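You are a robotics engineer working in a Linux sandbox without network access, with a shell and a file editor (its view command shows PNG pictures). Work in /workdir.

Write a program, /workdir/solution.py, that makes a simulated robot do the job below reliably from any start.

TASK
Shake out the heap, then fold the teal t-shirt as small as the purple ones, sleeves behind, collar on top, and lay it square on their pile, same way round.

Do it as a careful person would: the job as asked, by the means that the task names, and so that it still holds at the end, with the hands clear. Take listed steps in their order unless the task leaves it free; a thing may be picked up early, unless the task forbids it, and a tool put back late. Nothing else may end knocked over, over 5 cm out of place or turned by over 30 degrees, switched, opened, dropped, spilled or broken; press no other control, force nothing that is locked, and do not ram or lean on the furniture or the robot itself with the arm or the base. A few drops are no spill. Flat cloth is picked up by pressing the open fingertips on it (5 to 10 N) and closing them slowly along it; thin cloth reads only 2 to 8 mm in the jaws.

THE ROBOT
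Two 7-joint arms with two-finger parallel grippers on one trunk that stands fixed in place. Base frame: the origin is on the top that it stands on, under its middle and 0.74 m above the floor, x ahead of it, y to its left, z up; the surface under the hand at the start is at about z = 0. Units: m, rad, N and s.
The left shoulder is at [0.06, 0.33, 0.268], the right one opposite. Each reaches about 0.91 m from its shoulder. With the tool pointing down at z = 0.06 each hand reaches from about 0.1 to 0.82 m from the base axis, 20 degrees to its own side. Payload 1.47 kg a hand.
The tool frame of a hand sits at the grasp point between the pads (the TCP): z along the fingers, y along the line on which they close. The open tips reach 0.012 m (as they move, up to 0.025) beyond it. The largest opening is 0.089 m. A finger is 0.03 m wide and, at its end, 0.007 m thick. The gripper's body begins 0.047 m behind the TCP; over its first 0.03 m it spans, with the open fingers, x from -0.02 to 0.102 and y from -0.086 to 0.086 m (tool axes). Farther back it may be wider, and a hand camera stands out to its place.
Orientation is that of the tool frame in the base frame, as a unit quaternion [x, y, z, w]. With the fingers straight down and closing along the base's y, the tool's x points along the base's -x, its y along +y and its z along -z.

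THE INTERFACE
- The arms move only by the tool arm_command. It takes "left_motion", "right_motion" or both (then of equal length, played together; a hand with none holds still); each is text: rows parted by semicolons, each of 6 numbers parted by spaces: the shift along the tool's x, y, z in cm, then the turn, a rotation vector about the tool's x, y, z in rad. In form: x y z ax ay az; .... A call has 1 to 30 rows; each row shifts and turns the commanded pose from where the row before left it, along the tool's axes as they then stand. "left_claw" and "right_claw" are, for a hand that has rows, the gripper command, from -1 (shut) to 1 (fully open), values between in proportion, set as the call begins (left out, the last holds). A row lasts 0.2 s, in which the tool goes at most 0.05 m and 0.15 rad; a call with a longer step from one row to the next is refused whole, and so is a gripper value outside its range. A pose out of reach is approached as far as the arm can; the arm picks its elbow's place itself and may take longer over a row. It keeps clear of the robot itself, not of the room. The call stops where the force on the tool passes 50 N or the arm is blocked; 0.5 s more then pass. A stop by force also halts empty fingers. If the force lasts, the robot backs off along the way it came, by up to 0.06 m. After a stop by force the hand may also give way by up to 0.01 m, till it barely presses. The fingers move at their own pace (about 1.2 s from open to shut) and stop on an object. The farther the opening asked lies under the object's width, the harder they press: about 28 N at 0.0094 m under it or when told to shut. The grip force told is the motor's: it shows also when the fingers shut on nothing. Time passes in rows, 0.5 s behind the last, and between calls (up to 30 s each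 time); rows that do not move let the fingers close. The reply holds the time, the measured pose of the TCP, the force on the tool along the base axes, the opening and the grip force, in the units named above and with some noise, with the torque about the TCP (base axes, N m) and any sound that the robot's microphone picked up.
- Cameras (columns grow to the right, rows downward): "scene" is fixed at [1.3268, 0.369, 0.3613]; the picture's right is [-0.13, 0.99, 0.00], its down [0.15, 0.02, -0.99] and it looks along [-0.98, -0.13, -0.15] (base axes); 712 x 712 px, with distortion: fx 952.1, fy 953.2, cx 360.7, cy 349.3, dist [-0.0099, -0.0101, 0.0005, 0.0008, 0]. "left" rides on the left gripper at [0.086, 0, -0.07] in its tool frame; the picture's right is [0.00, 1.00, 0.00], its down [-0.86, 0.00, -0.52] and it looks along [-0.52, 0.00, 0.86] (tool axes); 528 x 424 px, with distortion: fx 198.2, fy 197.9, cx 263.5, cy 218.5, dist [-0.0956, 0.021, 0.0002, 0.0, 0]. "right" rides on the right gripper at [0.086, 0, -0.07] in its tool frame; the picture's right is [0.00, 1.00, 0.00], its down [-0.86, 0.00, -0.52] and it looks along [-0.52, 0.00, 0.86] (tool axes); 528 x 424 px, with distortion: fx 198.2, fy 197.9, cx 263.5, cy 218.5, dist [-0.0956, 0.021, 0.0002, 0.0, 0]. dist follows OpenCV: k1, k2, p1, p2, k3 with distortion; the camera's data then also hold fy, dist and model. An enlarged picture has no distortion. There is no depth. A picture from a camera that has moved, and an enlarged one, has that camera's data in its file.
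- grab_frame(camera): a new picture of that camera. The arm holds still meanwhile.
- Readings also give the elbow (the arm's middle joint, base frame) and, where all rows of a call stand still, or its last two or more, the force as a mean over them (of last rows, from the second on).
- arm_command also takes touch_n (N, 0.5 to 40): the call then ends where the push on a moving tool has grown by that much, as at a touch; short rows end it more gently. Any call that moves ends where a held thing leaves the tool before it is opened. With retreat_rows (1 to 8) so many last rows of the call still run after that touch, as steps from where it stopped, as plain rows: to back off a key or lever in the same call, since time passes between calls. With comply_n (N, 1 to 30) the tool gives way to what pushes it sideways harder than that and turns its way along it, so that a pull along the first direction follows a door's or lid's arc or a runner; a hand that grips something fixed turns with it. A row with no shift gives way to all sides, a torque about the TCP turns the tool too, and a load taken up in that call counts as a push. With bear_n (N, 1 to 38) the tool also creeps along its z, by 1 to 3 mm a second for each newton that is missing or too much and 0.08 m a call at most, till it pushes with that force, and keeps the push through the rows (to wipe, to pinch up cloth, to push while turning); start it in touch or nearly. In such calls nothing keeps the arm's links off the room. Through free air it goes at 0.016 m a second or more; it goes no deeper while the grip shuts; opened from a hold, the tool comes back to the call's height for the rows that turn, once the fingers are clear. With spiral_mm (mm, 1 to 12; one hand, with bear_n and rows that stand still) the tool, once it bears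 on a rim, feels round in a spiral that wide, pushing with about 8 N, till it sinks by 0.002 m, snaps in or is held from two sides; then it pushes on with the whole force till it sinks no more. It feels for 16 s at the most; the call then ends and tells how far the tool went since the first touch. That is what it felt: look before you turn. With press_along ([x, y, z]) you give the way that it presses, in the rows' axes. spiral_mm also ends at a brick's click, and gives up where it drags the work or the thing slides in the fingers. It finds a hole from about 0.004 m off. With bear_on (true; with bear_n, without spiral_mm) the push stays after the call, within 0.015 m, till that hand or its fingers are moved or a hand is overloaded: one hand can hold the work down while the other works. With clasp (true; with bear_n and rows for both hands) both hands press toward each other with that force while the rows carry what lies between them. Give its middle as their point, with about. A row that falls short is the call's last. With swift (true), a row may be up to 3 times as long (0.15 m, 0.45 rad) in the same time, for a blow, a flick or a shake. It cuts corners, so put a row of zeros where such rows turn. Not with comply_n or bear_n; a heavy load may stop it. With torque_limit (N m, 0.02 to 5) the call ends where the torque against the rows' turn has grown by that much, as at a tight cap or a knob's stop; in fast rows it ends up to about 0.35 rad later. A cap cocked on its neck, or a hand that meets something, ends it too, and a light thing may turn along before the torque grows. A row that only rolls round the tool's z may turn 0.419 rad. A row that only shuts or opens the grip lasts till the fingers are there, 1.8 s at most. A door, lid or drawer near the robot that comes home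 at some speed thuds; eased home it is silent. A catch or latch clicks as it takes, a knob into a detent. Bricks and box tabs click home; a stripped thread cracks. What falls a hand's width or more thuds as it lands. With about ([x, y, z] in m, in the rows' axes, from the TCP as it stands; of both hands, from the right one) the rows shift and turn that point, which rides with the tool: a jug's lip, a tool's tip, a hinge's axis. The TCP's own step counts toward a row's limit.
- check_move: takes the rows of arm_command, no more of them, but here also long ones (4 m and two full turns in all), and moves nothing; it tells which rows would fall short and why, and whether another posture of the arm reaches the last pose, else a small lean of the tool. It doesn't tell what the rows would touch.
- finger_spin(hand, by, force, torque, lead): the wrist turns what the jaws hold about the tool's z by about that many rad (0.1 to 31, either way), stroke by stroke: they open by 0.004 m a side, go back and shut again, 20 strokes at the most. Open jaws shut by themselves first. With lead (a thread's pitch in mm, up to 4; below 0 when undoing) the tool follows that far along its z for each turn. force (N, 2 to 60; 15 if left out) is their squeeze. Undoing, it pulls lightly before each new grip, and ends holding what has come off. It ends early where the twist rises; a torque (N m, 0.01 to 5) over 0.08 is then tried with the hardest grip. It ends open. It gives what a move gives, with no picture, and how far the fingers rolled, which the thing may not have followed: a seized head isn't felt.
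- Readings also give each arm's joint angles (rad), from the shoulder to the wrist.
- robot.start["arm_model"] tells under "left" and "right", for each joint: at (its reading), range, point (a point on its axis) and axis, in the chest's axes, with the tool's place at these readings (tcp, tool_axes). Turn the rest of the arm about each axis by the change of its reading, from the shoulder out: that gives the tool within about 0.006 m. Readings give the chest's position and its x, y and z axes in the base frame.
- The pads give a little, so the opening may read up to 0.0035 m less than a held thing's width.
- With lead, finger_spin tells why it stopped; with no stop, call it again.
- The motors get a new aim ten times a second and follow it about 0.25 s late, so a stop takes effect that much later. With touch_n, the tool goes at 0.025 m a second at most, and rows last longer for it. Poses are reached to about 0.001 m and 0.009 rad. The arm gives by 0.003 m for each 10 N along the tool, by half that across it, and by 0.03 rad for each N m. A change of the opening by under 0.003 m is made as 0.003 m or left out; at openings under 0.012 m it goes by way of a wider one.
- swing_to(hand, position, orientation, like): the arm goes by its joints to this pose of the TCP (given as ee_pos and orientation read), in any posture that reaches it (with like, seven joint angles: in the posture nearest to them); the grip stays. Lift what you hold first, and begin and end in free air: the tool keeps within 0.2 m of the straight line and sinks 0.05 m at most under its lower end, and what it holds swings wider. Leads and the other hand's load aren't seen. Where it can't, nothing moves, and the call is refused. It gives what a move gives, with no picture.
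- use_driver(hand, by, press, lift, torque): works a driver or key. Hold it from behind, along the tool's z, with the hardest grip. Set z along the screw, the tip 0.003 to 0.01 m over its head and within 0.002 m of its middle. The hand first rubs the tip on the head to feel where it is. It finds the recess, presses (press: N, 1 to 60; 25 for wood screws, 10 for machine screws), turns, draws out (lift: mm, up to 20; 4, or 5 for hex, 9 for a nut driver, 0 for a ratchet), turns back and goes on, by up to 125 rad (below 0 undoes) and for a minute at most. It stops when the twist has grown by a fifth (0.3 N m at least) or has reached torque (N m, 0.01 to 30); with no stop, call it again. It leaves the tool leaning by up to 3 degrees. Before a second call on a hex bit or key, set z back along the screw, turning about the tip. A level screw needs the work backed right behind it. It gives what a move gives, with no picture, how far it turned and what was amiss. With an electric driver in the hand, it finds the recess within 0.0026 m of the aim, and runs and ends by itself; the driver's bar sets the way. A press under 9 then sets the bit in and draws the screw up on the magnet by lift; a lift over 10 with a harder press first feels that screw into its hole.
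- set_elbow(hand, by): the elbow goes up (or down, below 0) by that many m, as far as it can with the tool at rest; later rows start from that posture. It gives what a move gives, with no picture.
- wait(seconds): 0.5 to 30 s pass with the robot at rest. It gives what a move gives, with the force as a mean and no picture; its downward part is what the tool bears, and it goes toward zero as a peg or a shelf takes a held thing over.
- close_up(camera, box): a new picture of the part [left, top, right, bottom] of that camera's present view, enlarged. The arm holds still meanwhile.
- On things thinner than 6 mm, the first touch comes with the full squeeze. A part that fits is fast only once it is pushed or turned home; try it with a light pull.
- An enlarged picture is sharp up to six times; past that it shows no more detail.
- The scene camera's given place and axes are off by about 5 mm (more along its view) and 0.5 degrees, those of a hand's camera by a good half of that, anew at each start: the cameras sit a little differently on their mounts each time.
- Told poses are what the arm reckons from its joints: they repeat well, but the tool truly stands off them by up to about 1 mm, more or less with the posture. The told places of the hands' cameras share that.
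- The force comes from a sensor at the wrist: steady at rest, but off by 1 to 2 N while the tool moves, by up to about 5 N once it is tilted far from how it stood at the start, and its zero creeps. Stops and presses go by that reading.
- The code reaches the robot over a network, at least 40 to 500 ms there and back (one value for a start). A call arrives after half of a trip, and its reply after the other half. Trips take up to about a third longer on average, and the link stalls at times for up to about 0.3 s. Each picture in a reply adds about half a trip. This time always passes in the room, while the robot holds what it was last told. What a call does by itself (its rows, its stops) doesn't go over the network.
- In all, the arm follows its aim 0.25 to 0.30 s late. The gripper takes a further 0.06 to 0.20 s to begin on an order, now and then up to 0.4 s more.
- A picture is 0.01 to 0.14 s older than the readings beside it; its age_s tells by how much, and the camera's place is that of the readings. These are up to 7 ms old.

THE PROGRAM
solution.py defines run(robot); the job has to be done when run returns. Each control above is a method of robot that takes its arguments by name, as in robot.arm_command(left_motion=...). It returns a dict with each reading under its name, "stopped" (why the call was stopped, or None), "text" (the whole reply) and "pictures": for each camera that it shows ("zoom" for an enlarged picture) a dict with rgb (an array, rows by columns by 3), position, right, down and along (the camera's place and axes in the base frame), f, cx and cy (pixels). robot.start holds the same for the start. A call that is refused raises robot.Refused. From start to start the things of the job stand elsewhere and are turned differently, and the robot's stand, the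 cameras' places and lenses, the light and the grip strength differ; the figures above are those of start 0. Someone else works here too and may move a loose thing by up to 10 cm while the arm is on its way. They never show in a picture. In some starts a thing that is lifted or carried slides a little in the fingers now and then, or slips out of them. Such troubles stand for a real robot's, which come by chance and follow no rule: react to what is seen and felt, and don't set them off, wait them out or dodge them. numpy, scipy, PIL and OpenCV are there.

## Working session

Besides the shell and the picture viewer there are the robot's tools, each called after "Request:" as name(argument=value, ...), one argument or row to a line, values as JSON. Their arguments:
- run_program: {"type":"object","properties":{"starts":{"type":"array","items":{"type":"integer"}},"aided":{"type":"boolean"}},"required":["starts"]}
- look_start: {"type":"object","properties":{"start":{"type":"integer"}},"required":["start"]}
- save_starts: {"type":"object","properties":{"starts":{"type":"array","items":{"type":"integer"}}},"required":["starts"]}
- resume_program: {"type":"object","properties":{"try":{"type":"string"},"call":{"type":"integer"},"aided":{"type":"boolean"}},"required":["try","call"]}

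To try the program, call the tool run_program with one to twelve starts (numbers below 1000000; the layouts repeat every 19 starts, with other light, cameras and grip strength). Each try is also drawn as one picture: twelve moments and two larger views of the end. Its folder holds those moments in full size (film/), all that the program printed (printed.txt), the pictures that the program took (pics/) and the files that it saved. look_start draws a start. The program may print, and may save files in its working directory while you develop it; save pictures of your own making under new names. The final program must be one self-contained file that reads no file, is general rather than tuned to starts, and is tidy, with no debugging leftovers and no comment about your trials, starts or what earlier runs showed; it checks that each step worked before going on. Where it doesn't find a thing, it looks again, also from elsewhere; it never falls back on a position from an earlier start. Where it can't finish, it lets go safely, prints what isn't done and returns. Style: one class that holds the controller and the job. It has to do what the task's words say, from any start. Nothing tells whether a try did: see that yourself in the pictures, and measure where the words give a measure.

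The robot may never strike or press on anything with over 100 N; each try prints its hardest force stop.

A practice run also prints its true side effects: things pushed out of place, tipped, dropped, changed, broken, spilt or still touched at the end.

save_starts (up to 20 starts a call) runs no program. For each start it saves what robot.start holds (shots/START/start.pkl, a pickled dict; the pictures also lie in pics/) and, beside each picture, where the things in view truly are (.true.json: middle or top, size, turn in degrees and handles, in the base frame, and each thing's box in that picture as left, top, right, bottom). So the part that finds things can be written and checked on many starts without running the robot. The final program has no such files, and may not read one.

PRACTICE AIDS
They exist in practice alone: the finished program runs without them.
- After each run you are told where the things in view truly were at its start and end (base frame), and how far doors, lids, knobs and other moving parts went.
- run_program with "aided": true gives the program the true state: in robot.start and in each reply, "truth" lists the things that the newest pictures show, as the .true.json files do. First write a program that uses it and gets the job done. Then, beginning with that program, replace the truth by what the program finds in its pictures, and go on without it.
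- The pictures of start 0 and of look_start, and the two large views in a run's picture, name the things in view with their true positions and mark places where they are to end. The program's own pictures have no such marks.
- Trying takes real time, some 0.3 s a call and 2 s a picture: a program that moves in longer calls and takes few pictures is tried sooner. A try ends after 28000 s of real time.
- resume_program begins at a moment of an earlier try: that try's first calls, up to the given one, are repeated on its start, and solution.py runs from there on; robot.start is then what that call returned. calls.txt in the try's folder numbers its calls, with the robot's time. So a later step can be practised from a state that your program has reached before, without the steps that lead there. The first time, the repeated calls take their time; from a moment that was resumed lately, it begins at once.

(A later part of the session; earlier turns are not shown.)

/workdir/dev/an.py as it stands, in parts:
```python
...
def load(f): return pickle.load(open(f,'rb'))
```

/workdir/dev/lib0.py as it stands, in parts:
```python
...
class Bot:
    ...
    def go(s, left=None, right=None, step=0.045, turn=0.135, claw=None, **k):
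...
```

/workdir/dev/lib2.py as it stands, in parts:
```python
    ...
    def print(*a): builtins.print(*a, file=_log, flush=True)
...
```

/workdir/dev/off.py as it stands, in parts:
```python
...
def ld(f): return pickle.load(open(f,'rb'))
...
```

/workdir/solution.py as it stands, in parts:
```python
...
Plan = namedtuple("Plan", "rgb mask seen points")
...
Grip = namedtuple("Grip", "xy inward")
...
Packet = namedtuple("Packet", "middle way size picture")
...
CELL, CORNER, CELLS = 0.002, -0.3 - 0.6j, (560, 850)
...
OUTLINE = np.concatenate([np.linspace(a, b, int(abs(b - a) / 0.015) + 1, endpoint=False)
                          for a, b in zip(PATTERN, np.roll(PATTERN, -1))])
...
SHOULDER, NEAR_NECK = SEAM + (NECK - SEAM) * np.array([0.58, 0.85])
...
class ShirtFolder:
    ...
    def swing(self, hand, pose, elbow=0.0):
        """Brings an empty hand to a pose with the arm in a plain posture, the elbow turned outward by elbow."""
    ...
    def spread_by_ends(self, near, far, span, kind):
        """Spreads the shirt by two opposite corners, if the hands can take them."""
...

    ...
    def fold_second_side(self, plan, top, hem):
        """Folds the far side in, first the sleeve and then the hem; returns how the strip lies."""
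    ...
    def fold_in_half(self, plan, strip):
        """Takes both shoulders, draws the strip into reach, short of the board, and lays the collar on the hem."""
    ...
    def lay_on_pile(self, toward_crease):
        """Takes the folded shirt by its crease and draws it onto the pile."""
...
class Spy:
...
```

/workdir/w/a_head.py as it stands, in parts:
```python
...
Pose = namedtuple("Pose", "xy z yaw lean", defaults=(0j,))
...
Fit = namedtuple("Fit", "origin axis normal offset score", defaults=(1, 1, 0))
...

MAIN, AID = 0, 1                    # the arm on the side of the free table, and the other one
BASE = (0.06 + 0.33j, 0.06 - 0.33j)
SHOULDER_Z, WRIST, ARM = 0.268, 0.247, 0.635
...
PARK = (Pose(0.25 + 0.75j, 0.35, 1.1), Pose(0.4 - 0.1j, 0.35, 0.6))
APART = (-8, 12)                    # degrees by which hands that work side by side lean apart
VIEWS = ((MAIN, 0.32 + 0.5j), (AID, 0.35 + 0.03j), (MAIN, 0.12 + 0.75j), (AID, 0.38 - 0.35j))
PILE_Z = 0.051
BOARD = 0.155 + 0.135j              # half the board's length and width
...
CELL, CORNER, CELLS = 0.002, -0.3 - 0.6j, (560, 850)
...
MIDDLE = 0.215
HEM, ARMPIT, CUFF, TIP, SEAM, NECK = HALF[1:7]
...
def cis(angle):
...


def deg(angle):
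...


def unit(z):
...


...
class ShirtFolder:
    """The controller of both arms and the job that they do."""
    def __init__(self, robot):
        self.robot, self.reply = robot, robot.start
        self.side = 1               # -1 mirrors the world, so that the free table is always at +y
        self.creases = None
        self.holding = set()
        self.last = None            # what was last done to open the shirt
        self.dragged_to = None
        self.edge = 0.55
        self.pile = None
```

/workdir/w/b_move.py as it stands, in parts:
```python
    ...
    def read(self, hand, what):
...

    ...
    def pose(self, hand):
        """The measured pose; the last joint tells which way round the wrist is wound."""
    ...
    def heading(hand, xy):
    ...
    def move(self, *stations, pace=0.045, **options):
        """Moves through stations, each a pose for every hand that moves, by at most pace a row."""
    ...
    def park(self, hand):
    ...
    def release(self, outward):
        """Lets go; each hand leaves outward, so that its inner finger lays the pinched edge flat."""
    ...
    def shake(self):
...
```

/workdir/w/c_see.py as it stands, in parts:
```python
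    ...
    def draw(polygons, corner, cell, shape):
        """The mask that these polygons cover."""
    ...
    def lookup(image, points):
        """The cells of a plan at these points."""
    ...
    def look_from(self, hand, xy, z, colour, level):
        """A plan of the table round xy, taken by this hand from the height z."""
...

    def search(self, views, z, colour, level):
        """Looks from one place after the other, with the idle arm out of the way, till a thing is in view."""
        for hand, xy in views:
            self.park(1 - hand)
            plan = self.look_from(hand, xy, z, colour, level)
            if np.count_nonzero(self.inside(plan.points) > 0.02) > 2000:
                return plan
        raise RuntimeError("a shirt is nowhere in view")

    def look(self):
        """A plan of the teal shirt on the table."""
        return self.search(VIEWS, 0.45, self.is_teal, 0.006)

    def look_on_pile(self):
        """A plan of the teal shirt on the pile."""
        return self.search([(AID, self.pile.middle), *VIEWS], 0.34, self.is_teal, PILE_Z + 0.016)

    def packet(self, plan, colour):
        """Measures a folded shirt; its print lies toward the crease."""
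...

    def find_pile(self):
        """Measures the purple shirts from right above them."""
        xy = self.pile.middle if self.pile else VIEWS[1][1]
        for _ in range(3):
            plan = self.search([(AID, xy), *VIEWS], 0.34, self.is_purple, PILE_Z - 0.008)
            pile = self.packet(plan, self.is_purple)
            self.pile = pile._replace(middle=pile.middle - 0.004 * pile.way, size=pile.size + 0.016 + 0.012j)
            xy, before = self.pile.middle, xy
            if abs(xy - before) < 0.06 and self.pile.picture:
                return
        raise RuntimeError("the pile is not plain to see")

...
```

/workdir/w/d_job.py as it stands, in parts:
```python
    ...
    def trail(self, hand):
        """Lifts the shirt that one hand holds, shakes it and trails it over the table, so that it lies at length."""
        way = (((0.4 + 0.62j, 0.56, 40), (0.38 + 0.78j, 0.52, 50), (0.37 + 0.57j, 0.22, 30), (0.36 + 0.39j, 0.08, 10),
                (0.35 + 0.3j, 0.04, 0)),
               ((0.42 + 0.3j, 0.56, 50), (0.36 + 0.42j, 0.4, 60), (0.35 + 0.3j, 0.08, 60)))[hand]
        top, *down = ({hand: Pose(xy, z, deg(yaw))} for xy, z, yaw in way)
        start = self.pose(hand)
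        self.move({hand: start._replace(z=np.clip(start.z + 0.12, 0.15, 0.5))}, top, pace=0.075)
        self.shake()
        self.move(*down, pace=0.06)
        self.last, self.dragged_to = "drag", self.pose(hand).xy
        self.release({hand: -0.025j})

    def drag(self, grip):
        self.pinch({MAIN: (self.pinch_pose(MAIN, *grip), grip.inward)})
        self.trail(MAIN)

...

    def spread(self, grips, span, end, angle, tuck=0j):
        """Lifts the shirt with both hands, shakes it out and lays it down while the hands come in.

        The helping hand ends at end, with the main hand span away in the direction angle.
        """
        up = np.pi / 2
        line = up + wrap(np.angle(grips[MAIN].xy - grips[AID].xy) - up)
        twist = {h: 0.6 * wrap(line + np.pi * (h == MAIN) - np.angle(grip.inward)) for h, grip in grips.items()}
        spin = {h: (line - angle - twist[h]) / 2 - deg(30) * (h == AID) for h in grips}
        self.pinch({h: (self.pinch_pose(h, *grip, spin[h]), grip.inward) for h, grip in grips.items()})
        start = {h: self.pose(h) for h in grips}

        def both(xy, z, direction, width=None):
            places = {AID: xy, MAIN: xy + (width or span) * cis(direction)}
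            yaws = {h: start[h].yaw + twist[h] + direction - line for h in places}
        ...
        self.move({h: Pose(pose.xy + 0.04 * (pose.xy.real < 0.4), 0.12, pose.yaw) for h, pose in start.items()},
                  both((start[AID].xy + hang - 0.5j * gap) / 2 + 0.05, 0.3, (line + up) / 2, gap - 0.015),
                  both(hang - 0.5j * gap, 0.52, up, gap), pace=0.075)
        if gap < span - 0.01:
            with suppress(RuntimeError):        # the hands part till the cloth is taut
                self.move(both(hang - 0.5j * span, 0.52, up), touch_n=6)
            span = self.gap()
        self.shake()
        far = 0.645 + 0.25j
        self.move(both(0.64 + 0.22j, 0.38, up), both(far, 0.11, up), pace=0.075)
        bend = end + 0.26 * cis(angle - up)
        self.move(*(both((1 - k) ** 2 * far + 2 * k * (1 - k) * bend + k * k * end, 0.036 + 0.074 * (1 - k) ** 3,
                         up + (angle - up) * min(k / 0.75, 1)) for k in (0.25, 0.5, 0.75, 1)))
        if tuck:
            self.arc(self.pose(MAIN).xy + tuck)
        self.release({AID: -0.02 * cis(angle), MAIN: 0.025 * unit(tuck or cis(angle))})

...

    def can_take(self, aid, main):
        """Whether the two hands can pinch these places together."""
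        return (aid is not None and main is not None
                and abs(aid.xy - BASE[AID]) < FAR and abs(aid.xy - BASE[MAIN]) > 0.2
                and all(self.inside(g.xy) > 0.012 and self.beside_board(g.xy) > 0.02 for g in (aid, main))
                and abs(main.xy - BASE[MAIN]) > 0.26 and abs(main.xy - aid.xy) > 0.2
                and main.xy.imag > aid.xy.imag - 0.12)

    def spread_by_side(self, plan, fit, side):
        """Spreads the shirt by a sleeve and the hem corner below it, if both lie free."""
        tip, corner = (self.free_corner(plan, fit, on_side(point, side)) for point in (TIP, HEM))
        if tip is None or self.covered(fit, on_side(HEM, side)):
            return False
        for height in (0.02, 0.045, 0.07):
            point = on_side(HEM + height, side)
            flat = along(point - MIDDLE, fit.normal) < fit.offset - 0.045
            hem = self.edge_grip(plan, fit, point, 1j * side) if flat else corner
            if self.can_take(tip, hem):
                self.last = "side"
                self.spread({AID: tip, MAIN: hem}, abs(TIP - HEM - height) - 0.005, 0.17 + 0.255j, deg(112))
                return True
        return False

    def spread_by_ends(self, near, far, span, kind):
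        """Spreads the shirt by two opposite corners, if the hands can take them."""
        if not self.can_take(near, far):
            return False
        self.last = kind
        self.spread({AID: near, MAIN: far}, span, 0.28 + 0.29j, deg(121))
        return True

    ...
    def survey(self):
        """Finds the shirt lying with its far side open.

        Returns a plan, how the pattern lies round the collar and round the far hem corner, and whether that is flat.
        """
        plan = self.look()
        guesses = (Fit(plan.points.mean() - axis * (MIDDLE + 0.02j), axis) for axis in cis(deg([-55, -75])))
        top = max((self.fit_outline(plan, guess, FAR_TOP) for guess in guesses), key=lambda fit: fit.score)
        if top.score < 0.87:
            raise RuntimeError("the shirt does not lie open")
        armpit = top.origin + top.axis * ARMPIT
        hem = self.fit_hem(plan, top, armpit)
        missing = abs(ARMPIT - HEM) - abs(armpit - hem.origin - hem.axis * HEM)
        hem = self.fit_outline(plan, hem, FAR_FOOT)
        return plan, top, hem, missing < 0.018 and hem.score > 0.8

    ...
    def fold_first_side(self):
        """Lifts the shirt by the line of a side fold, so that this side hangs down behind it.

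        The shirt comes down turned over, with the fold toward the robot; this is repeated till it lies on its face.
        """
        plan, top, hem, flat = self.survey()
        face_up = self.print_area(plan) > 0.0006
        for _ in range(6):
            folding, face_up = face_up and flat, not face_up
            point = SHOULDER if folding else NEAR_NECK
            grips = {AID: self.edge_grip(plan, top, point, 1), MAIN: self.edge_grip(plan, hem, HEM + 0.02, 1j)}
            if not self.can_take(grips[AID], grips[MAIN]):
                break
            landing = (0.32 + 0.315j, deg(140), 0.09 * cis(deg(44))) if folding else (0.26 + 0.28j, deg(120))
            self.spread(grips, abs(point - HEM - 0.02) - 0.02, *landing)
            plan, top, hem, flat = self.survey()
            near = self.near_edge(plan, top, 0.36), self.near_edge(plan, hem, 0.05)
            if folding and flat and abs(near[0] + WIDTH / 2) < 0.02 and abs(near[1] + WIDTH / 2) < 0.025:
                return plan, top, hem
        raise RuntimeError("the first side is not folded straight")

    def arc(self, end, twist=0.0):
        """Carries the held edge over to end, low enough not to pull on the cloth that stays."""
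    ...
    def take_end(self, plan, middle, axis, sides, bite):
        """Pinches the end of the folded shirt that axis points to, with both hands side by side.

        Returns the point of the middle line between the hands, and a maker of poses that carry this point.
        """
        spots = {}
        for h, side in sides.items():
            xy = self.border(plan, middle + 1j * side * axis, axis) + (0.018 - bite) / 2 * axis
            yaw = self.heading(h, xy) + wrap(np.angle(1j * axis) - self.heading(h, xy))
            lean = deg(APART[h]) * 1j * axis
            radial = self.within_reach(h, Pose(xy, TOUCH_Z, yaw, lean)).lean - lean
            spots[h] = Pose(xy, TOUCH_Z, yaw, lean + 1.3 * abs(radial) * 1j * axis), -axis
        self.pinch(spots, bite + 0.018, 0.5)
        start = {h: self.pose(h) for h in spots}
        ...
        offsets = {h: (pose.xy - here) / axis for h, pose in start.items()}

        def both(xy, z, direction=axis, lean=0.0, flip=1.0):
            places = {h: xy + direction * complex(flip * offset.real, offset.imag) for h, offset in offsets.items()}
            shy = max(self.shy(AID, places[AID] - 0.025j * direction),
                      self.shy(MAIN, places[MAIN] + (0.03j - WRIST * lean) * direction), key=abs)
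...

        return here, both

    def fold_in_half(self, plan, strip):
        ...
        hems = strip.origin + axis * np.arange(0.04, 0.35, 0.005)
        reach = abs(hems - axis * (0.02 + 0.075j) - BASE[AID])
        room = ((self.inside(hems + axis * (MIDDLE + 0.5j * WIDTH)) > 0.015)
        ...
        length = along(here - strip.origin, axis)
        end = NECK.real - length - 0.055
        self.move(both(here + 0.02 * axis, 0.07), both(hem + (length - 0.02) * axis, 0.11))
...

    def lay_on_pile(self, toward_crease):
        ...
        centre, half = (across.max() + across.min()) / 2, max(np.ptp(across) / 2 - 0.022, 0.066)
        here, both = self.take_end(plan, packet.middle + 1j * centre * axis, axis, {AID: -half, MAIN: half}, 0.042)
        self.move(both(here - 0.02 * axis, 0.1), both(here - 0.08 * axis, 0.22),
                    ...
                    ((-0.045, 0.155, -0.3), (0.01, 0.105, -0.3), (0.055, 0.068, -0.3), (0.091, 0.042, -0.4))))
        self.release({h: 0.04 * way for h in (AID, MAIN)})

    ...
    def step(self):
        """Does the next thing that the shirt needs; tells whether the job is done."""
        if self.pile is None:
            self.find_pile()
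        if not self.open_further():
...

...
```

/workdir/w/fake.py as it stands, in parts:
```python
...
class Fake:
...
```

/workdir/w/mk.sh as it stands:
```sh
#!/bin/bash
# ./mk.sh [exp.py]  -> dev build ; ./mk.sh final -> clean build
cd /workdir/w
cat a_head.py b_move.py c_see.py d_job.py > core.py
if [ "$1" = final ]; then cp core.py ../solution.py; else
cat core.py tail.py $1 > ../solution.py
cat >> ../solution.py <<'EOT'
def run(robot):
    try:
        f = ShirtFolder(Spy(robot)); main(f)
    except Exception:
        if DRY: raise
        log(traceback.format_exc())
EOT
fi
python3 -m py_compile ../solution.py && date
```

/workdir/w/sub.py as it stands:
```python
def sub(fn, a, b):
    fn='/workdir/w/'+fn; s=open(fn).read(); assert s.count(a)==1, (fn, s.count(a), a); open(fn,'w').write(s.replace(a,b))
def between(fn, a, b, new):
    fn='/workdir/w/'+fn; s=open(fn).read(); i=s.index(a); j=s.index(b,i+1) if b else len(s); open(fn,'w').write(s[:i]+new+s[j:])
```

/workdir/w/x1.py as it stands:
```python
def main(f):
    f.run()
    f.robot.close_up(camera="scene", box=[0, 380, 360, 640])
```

View /workdir/tmp/a.jpg

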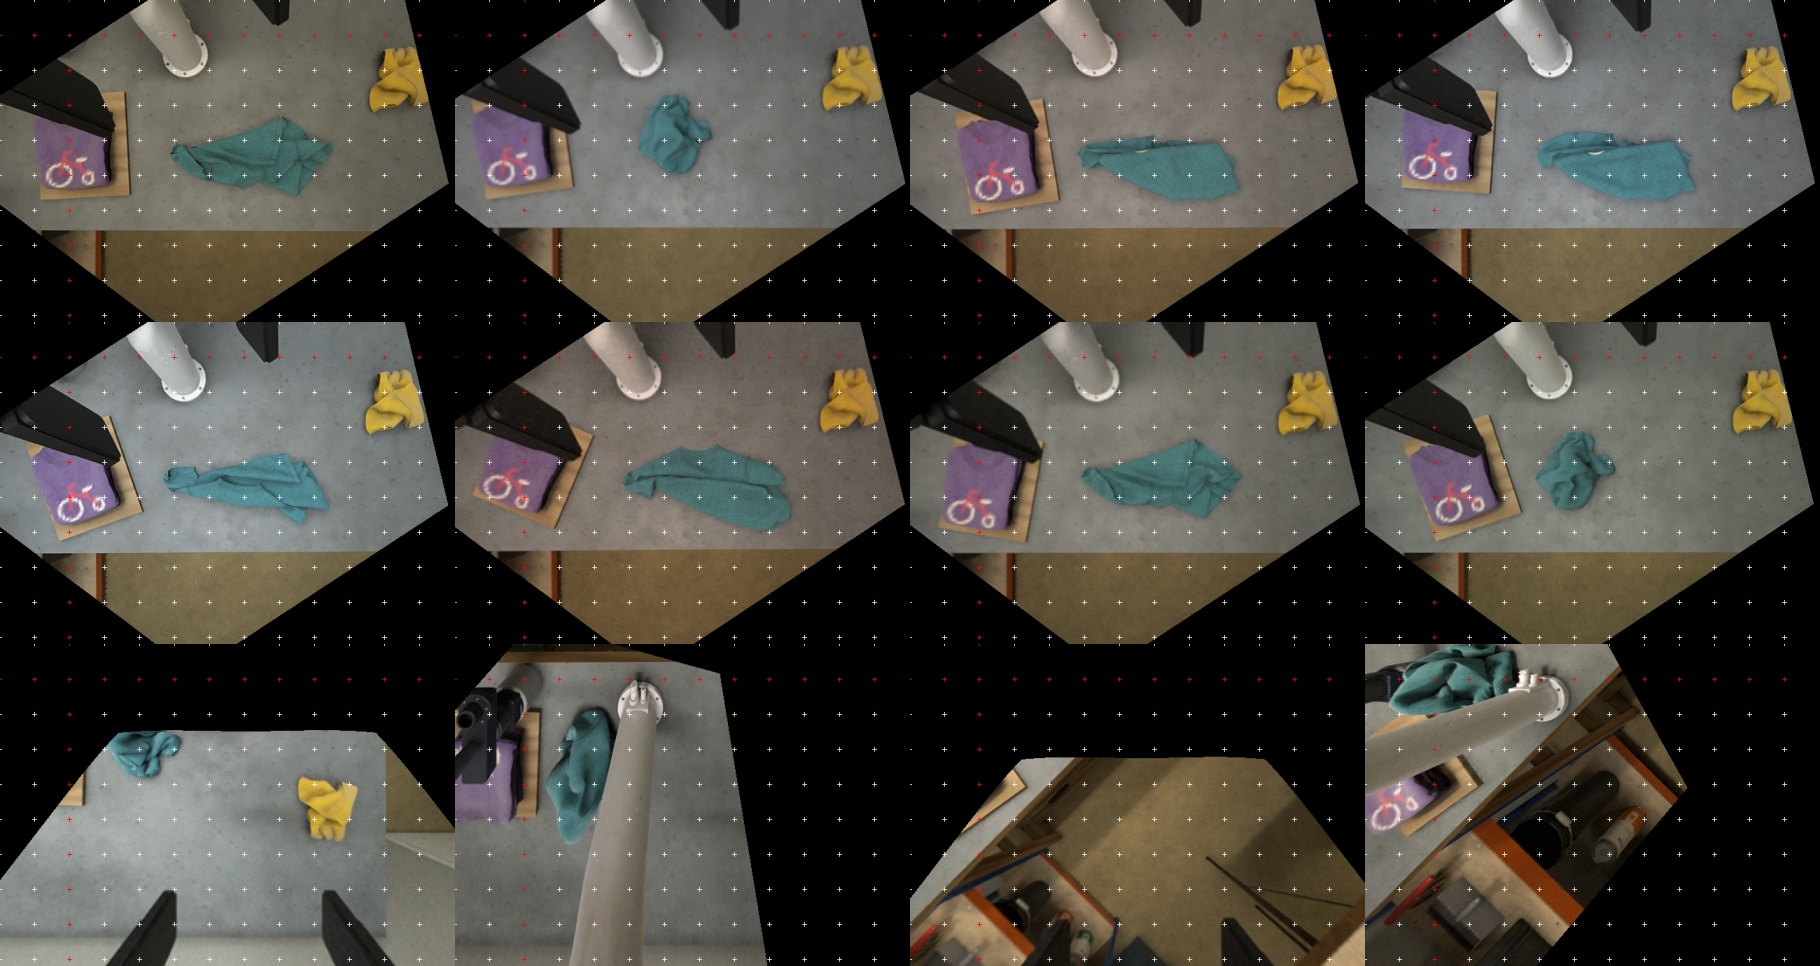

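```bash
cd /workdir/w; mkdir -p old029; cp a_head.py b_move.py c_see.py d_job.py old029/; cat > ed9.py <<'E'
from sub import *
sub('a_head.py','''
MAIN, AID = 0, 1''','''# Where the work is done: the main hand's view, the two ends of its trail, and for each way of spreading the shirt
# the place where the helping hand lets go and the direction from there to the main hand (degrees).
Site = namedtuple("Site", "view trail ends side turn fold")

MAIN, AID = 0, 1''')
sub('a_head.py','''APART = (-8, 12)                    # degrees by which hands that work side by side lean apart
VIEWS = ((MAIN, 0.32 + 0.5j), (AID, 0.35 + 0.03j), (MAIN, 0.12 + 0.75j), (AID, 0.38 - 0.35j))
''','''APART = (0.21, -0.14)               # how hands that work side by side lean apart
VIEWS = ((AID, 0.35 + 0.03j), (MAIN, 0.12 + 0.75j), (AID, 0.38 - 0.35j))
AT_EDGE = Site(0.32 + 0.5j, (0.38 + 0.78j, 0.35 + 0.3j),
               (0.28 + 0.29j, 121), (0.17 + 0.255j, 112), (0.26 + 0.28j, 120), (0.32 + 0.315j, 140))
AT_WALL = Site(0.36 + 0.36j, (0.56 + 0.58j, 0.31 + 0.16j),
               (0.23 + 0.115j, 90), (0.16 + 0.21j, 85), (0.22 + 0.16j, 92), (0.26 + 0.16j, 103))
''')
sub('a_head.py','''        self.edge = 0.55
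''','''        self.site = AT_EDGE
        self.edge = None            # how far ahead the hands can work on the table
''')
sub('c_see.py','''        for hand, xy in views:
            self.park''','''        for hand, xy in (first, (MAIN, self.site.view), *VIEWS):
            self.park''')
sub('c_see.py','def search(self, views, z','def search(self, first, z')
sub('c_see.py','self.search(VIEWS, 0.45','self.search((MAIN, self.site.view), 0.45')
sub('c_see.py','self.search([(AID, self.pile.middle), *VIEWS], 0.34','self.search((AID, self.pile.middle), 0.34')
sub('c_see.py','self.search([(AID, xy), *VIEWS], 0.34','self.search((AID, xy), 0.34')
sub('c_see.py','VIEWS[1][1]','VIEWS[0][1]')
sub('c_see.py','''    def find_pile(self):''','''    def find_site(self):
        """Finds the side with the free table, and whether that ends ahead in an edge or at a wall."""
        heap = self.plan(self.robot.start["pictures"]["scene"], self.is_teal, 0.02).points
        self.side = -1 if self.side * heap.imag.sum() < 0 else 1
        self.park(AID)
        plan = self.look_from(MAIN, self.site.view, 0.45, self.is_teal, 0)
        ahead = np.arange(0.35, 0.78, CELL)
        lanes = np.add.outer(ahead, 1j * np.arange(0.25, 0.55, 0.005))
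        rgb = np.ma.masked_array(self.lookup(plan.rgb, lanes) + 4.0)
        rgb[~self.lookup(plan.seen & ~plan.mask, lanes)] = np.ma.masked
        red, _, blue = np.ma.median(rgb, axis=1).T
        floor = (blue < 0.7 * red).filled(False)
        if floor.sum() > 25:
            self.site, self.edge = AT_EDGE, ahead[np.argmax(floor)]
        else:
            steps = (abs(blue[10:] - blue[:-10]) * (ahead[10:] > 0.62)).filled(0)
            self.site, self.edge = AT_WALL, ahead[np.argmax(steps) + 5] - 0.115

    def find_pile(self):''')
between('d_job.py','        way = (((0.4 + 0.62j','    def drag(','''        far, near = self.site.trail if hand == MAIN else (0.36 + 0.45j, 0.35 + 0.3j)
        way = ([(0.33, 0.56), (0, 0.52), (0.44, 0.22), (0.81, 0.08), (1, 0.04)], [(1, 0.56), (0.2, 0.4), (1, 0.08)])
        top, *down = ({hand: Pose(xy, z, self.heading(hand, xy))}
                      for xy, z in ((far + k * (near - far), z) for k, z in way[hand]))
        start = self.pose(hand)
        self.move({hand: start._replace(z=np.clip(start.z + 0.12, 0.15, 0.5))}, top, pace=0.075)
        self.shake()
        self.move(*down, pace=0.06)
        self.last, self.dragged_to = "drag", self.pose(hand).xy
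        self.release({hand: 0.025 * unit(near - far)})

''')
sub('d_job.py','''    def spread(self, grips, span, end, angle, tuck=0j):
        """Lifts the shirt with both hands, shakes it out and lays it down while the hands come in.

        The helping hand ends at end, with the main hand span away in the direction angle.
        """
        up = np.pi / 2
''','''    def spread(self, grips, span, landing, length=0.35, tuck=False):
        """Lifts the shirt with both hands, span apart, shakes it out and lays it down while the hands come in.

        It hangs down by length. With tuck, the main hand turns its corner in before it lets go.
        """
        up, end, angle = np.pi / 2, landing[0], deg(landing[1])
''')
between('d_job.py','        far = 0.645 + 0.25j','    def can_take','''        if self.site is AT_EDGE:                # the edge strokes the shirt flat as it is drawn over it
            far, height, power = self.edge + 0.095 + 0.25j, 0.11, 3
            self.move(both(far - 0.03j, 0.38, up), both(far, height, up), pace=0.075)
        else:
            far, height, power = complex(self.edge, end.imag), length + 0.02, 1
            self.move(both(far, height, up))
        bend = end + 0.26 * cis(angle - up)
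        way = {k: (1 - k) ** 2 * far + 2 * k * (1 - k) * bend + k * k * end for k in (0.25, 0.5, 0.75, 1)}
        self.move(*(both(xy, 0.036 + (height - 0.036) * abs((xy - end) / (far - end)) ** power,
                         up + (angle - up) * min(k / 0.75, 1)) for k, xy in way.items()))
        outward = cis(angle - tuck * deg(96))
        if tuck:
            self.arc(self.pose(MAIN).xy + 0.09 * outward)
        self.release({AID: -0.02 * cis(angle), MAIN: 0.025 * outward})

    @staticmethod
    def shy(hand, xy):
        """The lean that keeps a low hand's wrist away from the nearer shoulder."""
        to_base = min((base - xy for base in BASE), key=abs)
        return unit(to_base) * np.clip(((0.33, 0.25)[hand] - abs(to_base)) / WRIST, 0, 0.5)

''')
sub('d_job.py','abs(TIP - HEM - height) - 0.005, 0.17 + 0.255j, deg(112))','abs(TIP - HEM - height) - 0.005, self.site.side, 0.46)')
sub('d_job.py','span, 0.28 + 0.29j, deg(121))','span, self.site.ends)')
sub('d_job.py','''        guesses = (Fit(plan.points.mean() - axis * (MIDDLE + 0.02j), axis) for axis in cis(deg([-55, -75])))
''','''        axes = cis(deg([self.site.side[1] - 165, self.site.turn[1] - 195, self.site.fold[1] - 187]))
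        guesses = (Fit(plan.points.mean() - axis * (MIDDLE + 0.02j), axis) for axis in axes)
''')
sub('d_job.py','''            landing = (0.32 + 0.315j, deg(140), 0.09 * cis(deg(44))) if folding else (0.26 + 0.28j, deg(120))
            self.spread(grips, abs(point - HEM - 0.02) - 0.02, *landing)
''','''            landing = self.site.fold if folding else self.site.turn
            self.spread(grips, abs(point - HEM - 0.02) - 0.02, landing, tuck=folding)
''')
sub('d_job.py','''        spots = {}
        for h, side in sides.items():''','''        spots, apart = {}, {h: 1j * APART[int(side > 0)] for h, side in sides.items()}
        for h, side in sides.items():''')
sub('d_job.py','lean = deg(APART[h]) * 1j * axis','lean = apart[h] * axis')
between('d_job.py','            shy = max(self.shy(AID','        return here, both','''            shy = max((self.shy(h, place + (0.028j * np.sign(sides[h]) - WRIST * lean) * direction)
                       for h, place in places.items()), key=abs)
            yaws = {h: np.clip(start[h].yaw + np.angle(direction / axis), *self.heading(h, place) + deg([-160, 160]))
                    for h, place in places.items()}
            return {h: Pose(places[h], z, yaws[h], direction * (lean + apart[h]) + shy) for h in places}

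''')
sub('d_job.py','axis * (0.02 + 0.075j)','axis * (0.04 + 0.075j)')
sub('d_job.py','length - 0.055','length - 0.072')
between('d_job.py','        here, both = self.take_end(plan, packet.middle','        self.release({h: 0.04 * way','''        facing = np.sign(way.real)              # so that the arms do not cross, and the wrists stay off the trunk
        here, both = self.take_end(plan, packet.middle + 1j * centre * axis, axis,
                                   {AID: -facing * half, MAIN: facing * half}, 0.042)
        self.move(both(here - 0.02 * axis, 0.1), both(here - 0.08 * axis, 0.22),
                  both(here - 0.1 * axis, 0.33), both(pile + 0.02 * way, 0.34, way, -0.15 * facing))
        self.move(*(both(pile - 0.1 * way, z, way, -0.3 * facing) for z in (0.31, 0.245)))
        self.move(*(both(pile + forward * way, PILE_Z + z, way, -lean * facing) for forward, z, lean in
                    ((-0.045, 0.155, 0.3), (0.01, 0.105, 0.3), (0.055, 0.068, 0.3), (0.091, 0.042, 0.4))))
''')
sub('d_job.py','''        if self.pile is None:
''','''        if self.edge is None:
            self.find_site()
        if self.edge < 0.5:
            raise LookupError
        if self.pile is None:
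''')
E
python3 ed9.py; grep -n "heap = self.plan" -A3 c_see.py; cat > /workdir/tmp/edge2.py <<'E'
exec(open('/workdir/dev/off.py').read())
def test(st,pic):
    f=ShirtFolder(types.SimpleNamespace(start=st)); f.park=lambda h:None; f.look_from=lambda h,xy,z,c,l:f.plan(pic,c,l)
    f.find_site(); return f.side,f.site is AT_EDGE,round(f.edge,3)
for d in sorted(glob.glob('runs/025_start*')):
    s=int(d.split('start')[1]); st=pickle.load(open('shots/%d/start.pkl'%s,'rb'))
    print(s,[test(st,ld(d+'/v_%02d.pkl'%k)['pic']) for k in (2,3,4) if ld(d+'/v_%02d.pkl'%k)['cam']=='left'])
for s,c in ((17,'right'),(7,'left')):
    st=pickle.load(open('shots/%d/start.pkl'%s,'rb')); print(s,test(st,st['pictures'][c]))
E
./mk.sh x1.py; cd ..; python3 tmp/edge2.py
```

```text
175:        heap = self.plan(self.robot.start["pictures"]["scene"], self.is_teal, 0.02).points
176-        self.side = -1 if self.side * heap.imag.sum() < 0 else 1
177-        self.park(AID)
178-        plan = self.look_from(MAIN, self.site.view, 0.45, self.is_teal, 0)
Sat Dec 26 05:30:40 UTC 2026
0 [(1, True, np.float64(0.56)), (1, True, np.float64(0.56)), (1, True, np.float64(0.56))]
1 [(1, True, np.float64(0.552)), (1, True, np.float64(0.552)), (1, True, np.float64(0.552))]
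12 [(1, True, np.float64(0.562)), (1, True, np.float64(0.56)), (1, True, np.float64(0.56))]
13 [(1, True, np.float64(0.56)), (1, True, np.float64(0.56))]
14 [(1, True, np.float64(0.564)), (1, True, np.float64(0.564)), (1, True, np.float64(0.564))]
15 [(1, True, np.float64(0.556)), (1, True, np.float64(0.556)), (1, True, np.float64(0.556))]
16 [(1, True, np.float64(0.554)), (1, True, np.float64(0.554))]
18 [(1, True, np.float64(0.564)), (1, True, np.float64(0.564)), (1, True, np.float64(0.564))]
2 [(1, True, np.float64(0.552)), (1, True, np.float64(0.552)), (1, True, np.float64(0.552))]
3 [(1, True, np.float64(0.554)), (1, True, np.float64(0.554)), (1, True, np.float64(0.554))]
4 [(1, True, np.float64(0.56)), (1, True, np.float64(0.56)), (1, True, np.float64(0.56))]
5 [(1, True, np.float64(0.552)), (1, True, np.float64(0.552)), (1, True, np.float64(0.552))]
17 (-1, False, np.float64(0.631))
7 (1, True, np.float64(0.35))
```

```bash
cd /workdir/w; cat syn.py; python3 - <<'E'
from sub import *
sub('c_see.py','AT_EDGE, ahead[np.argmax(floor)]','AT_EDGE, ahead[np.argmax(floor)] - 0.007')
E
cat > dry17.py <<'E'
# kinematic dry run of all moves at the wall site, with drawn plans
import sys; sys.argv=['x']; exec(open('/workdir/w/fake.py').read().split("if __name__")[0])
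os.makedirs('/tmp/dry', exist_ok=True); os.chdir('/tmp/dry')
DRY=True; exec(open('/workdir/solution.py').read())
fk=Fake(17,[]); f=ShirtFolder(Spy(fk)); f.side=-1; f.site=AT_WALL; f.edge=0.635
f.pile=Packet(0.209-0.077j,cis(deg(177)),0.229+0.189j,0.056)
def mk(poly):
    m=f.draw([poly],CORNER,CELL,CELLS); return Plan(np.zeros(CELLS+(3,),np.uint8),m,m|True,CORNER+CELL*(np.argwhere(m)@[1,1j]))
def clear():
    for h in ('left','right'):
        tp,tR,pts,_=fk.k[h].fk(fk.q[h]); print('      ',h,'tcp',tp.round(3),'cam',(tp+tR@[0.1,0,-0.07]).round(3),'wrist',(tp+tR@[0,0,-0.247]).round(3))
_play=f.play
def play(*a,**k): _play(*a,**k); (len(a[0])==2) and clear()
f.play=play
f.park(AID); f.swing(MAIN,Pose(0.32+0.5j,0.45,0.5)); f.drag(Grip(0.28+0.15j,cis(deg(150))))
f.spread_by_ends(Grip(0.31+0.16j,cis(1.0)),Grip(0.56+0.58j,-cis(1.0)),0.47,'ends')
f.spread({AID:Grip(0.4+0.2j,cis(2.0)),MAIN:Grip(0.5+0.49j,-1)},0.3,f.site.side,0.46)
for ax,land,pt,tk in ((-78,f.site.turn,NEAR_NECK,False),(-102,f.site.fold,SHOULDER,True)):
    ax=cis(deg(ax)); o=0.38+0.35j-ax*MIDDLE
    f.spread({AID:Grip(o+ax*pt,-ax),MAIN:Grip(o+ax*(HEM+0.02),-1j*ax)},0.38,land,tuck=tk)
ax=cis(deg(-85)); o=0.26+0.16j-ax*(0.403-0.09j)
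strip=OUTLINE.real+1j*np.clip(OUTLINE.imag,-0.082,0.082)
plans=[mk(o+ax*(OUTLINE.real+1j*np.clip(OUTLINE.imag,-0.082,0.158))),mk(o+ax*strip)]
f.look=lambda:plans.pop(0)
pl,st=f.fold_second_side(mk(o+ax*(OUTLINE.real+1j*np.clip(OUTLINE.imag,-0.082,1))),Fit(o,ax),Fit(o,ax))
f.fold_in_half(pl,st)
mid=0.35+0.2j; plans.append(mk(mid+ax*np.array([1+1j,1-1j,-1-1j,-1+1j]).real*0.113+1j*ax*np.array([1,-1,-1,1])*0.095))
f.find_pile=lambda:None; f.packet=lambda p,c:Packet(mid,ax,0.226+0.19j,0.05)
f.lay_on_pile(ax)
E
./mk.sh x1.py; python3 dry17.py 2>&1 | cut -c1-150 | sed 's/F=\[[^]]*\]//' | grep -v "w=0.0030 .* arm.*zzz" > /tmp/dry17.txt; grep -n '!!!!' -A1 /tmp/dry17.txt; tail -5 /tmp/dry17.txt; wc -l /tmp/dry17.txt
```

```text
import pickle
exec(open('/workdir/w/core.py').read())
d=pickle.load(open('/workdir/runs/018_start2/v_11.pkl','rb')); p=d['pic']
def make(name,origin,th,near,far=1,spot=False):
    im=np.full(p['rgb'].shape,120,np.uint8)
    def px(z):
        r=np.c_[z.real,z.imag,np.full(len(z),0.006)]-p['position']; x,y,w=(r@np.array([p[k] for k in('right','down','along')]).T).T
        return np.rint(np.c_[p['cx']+p['f']*x/w,p['cy']+p['f']*y/w]).astype(np.int32)
    z=origin+cis(deg(th))*(OUTLINE.real+1j*np.clip(OUTLINE.imag,near,far)); z=np.minimum(z.real,0.555)+1j*z.imag
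    cv2.fillPoly(im,[px(z)],(40,120,120))
    if spot: cv2.fillPoly(im,[px(origin+cis(deg(th))*np.array([.22-.05j,.22+.05j,.28+.05j,.28-.05j]))],(200,200,200))
    pickle.dump(dict(d,pic=dict(p,rgb=im)),open('/workdir/tmp/%s.pkl'%name,'wb'))
ax=cis(deg(-56)); make('S',0.17+0.255j-ax*(0.31-0.215j),-56,-1)
ax=cis(deg(-62)); make('U',0.26+0.28j-ax*(0.385-0.09j),-62,-0.09)
ax=cis(deg(-52)); make('Q',0.33+0.32j-ax*(0.385-0.09j),-52,-0.09); make('T',0.33+0.32j-ax*(0.385-0.09j),-52,-0.09,0.09)
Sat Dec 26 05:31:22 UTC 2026
188:      !!!! [right rows 2 minelbowx -0.14 err 0.000 dq 0.25]
189-  #77 t=132.5/2 arm r p=[ 0.287 -0.276  0.125]  w=0.0250 e=[-0.1  -0.36  0.52] q=[ 0.2 -0.8  0.   3.   0.   0.9 -1.8]
--
245:      !!!! [left rows 22 minelbowx -0.13 err 0.000 dq 0.15]
246-  #106 t=181.6/2 arm l p=[0.185 0.149 0.34 ]  w=0.0030 e=[-0.1   0.4   0.51] q=[ 0.5 -0.8  0.2  2.4  0.3  1.7  2.2]
       right tcp [ 0.082 -0.003  0.097] cam [0.119 0.073 0.185] wrist [ 0.201 -0.071  0.302]
  #111 t=188.3/2 arm l p=[0.099 0.146 0.182]  w=0.0250 e=[-0.09  0.44  0.5 ] q=[ 0.7 -0.8  0.2  2.9  0.5  1.5  2.1]
  #111 t=188.3/2 arm r p=[ 0.108 -0.018  0.182]  w=0.0250 e=[ 0.12 -0.47  0.52] q=[ 1.8 -0.7 -0.7  2.8  0.2  0.9 -0.6]
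       left tcp [0.099 0.146 0.182] cam [0.136 0.25  0.235] wrist [0.216 0.16  0.399]
       right tcp [ 0.108 -0.018  0.182] cam [0.144 0.058 0.27 ] wrist [ 0.227 -0.086  0.387]
269 /tmp/dry17.txt
```

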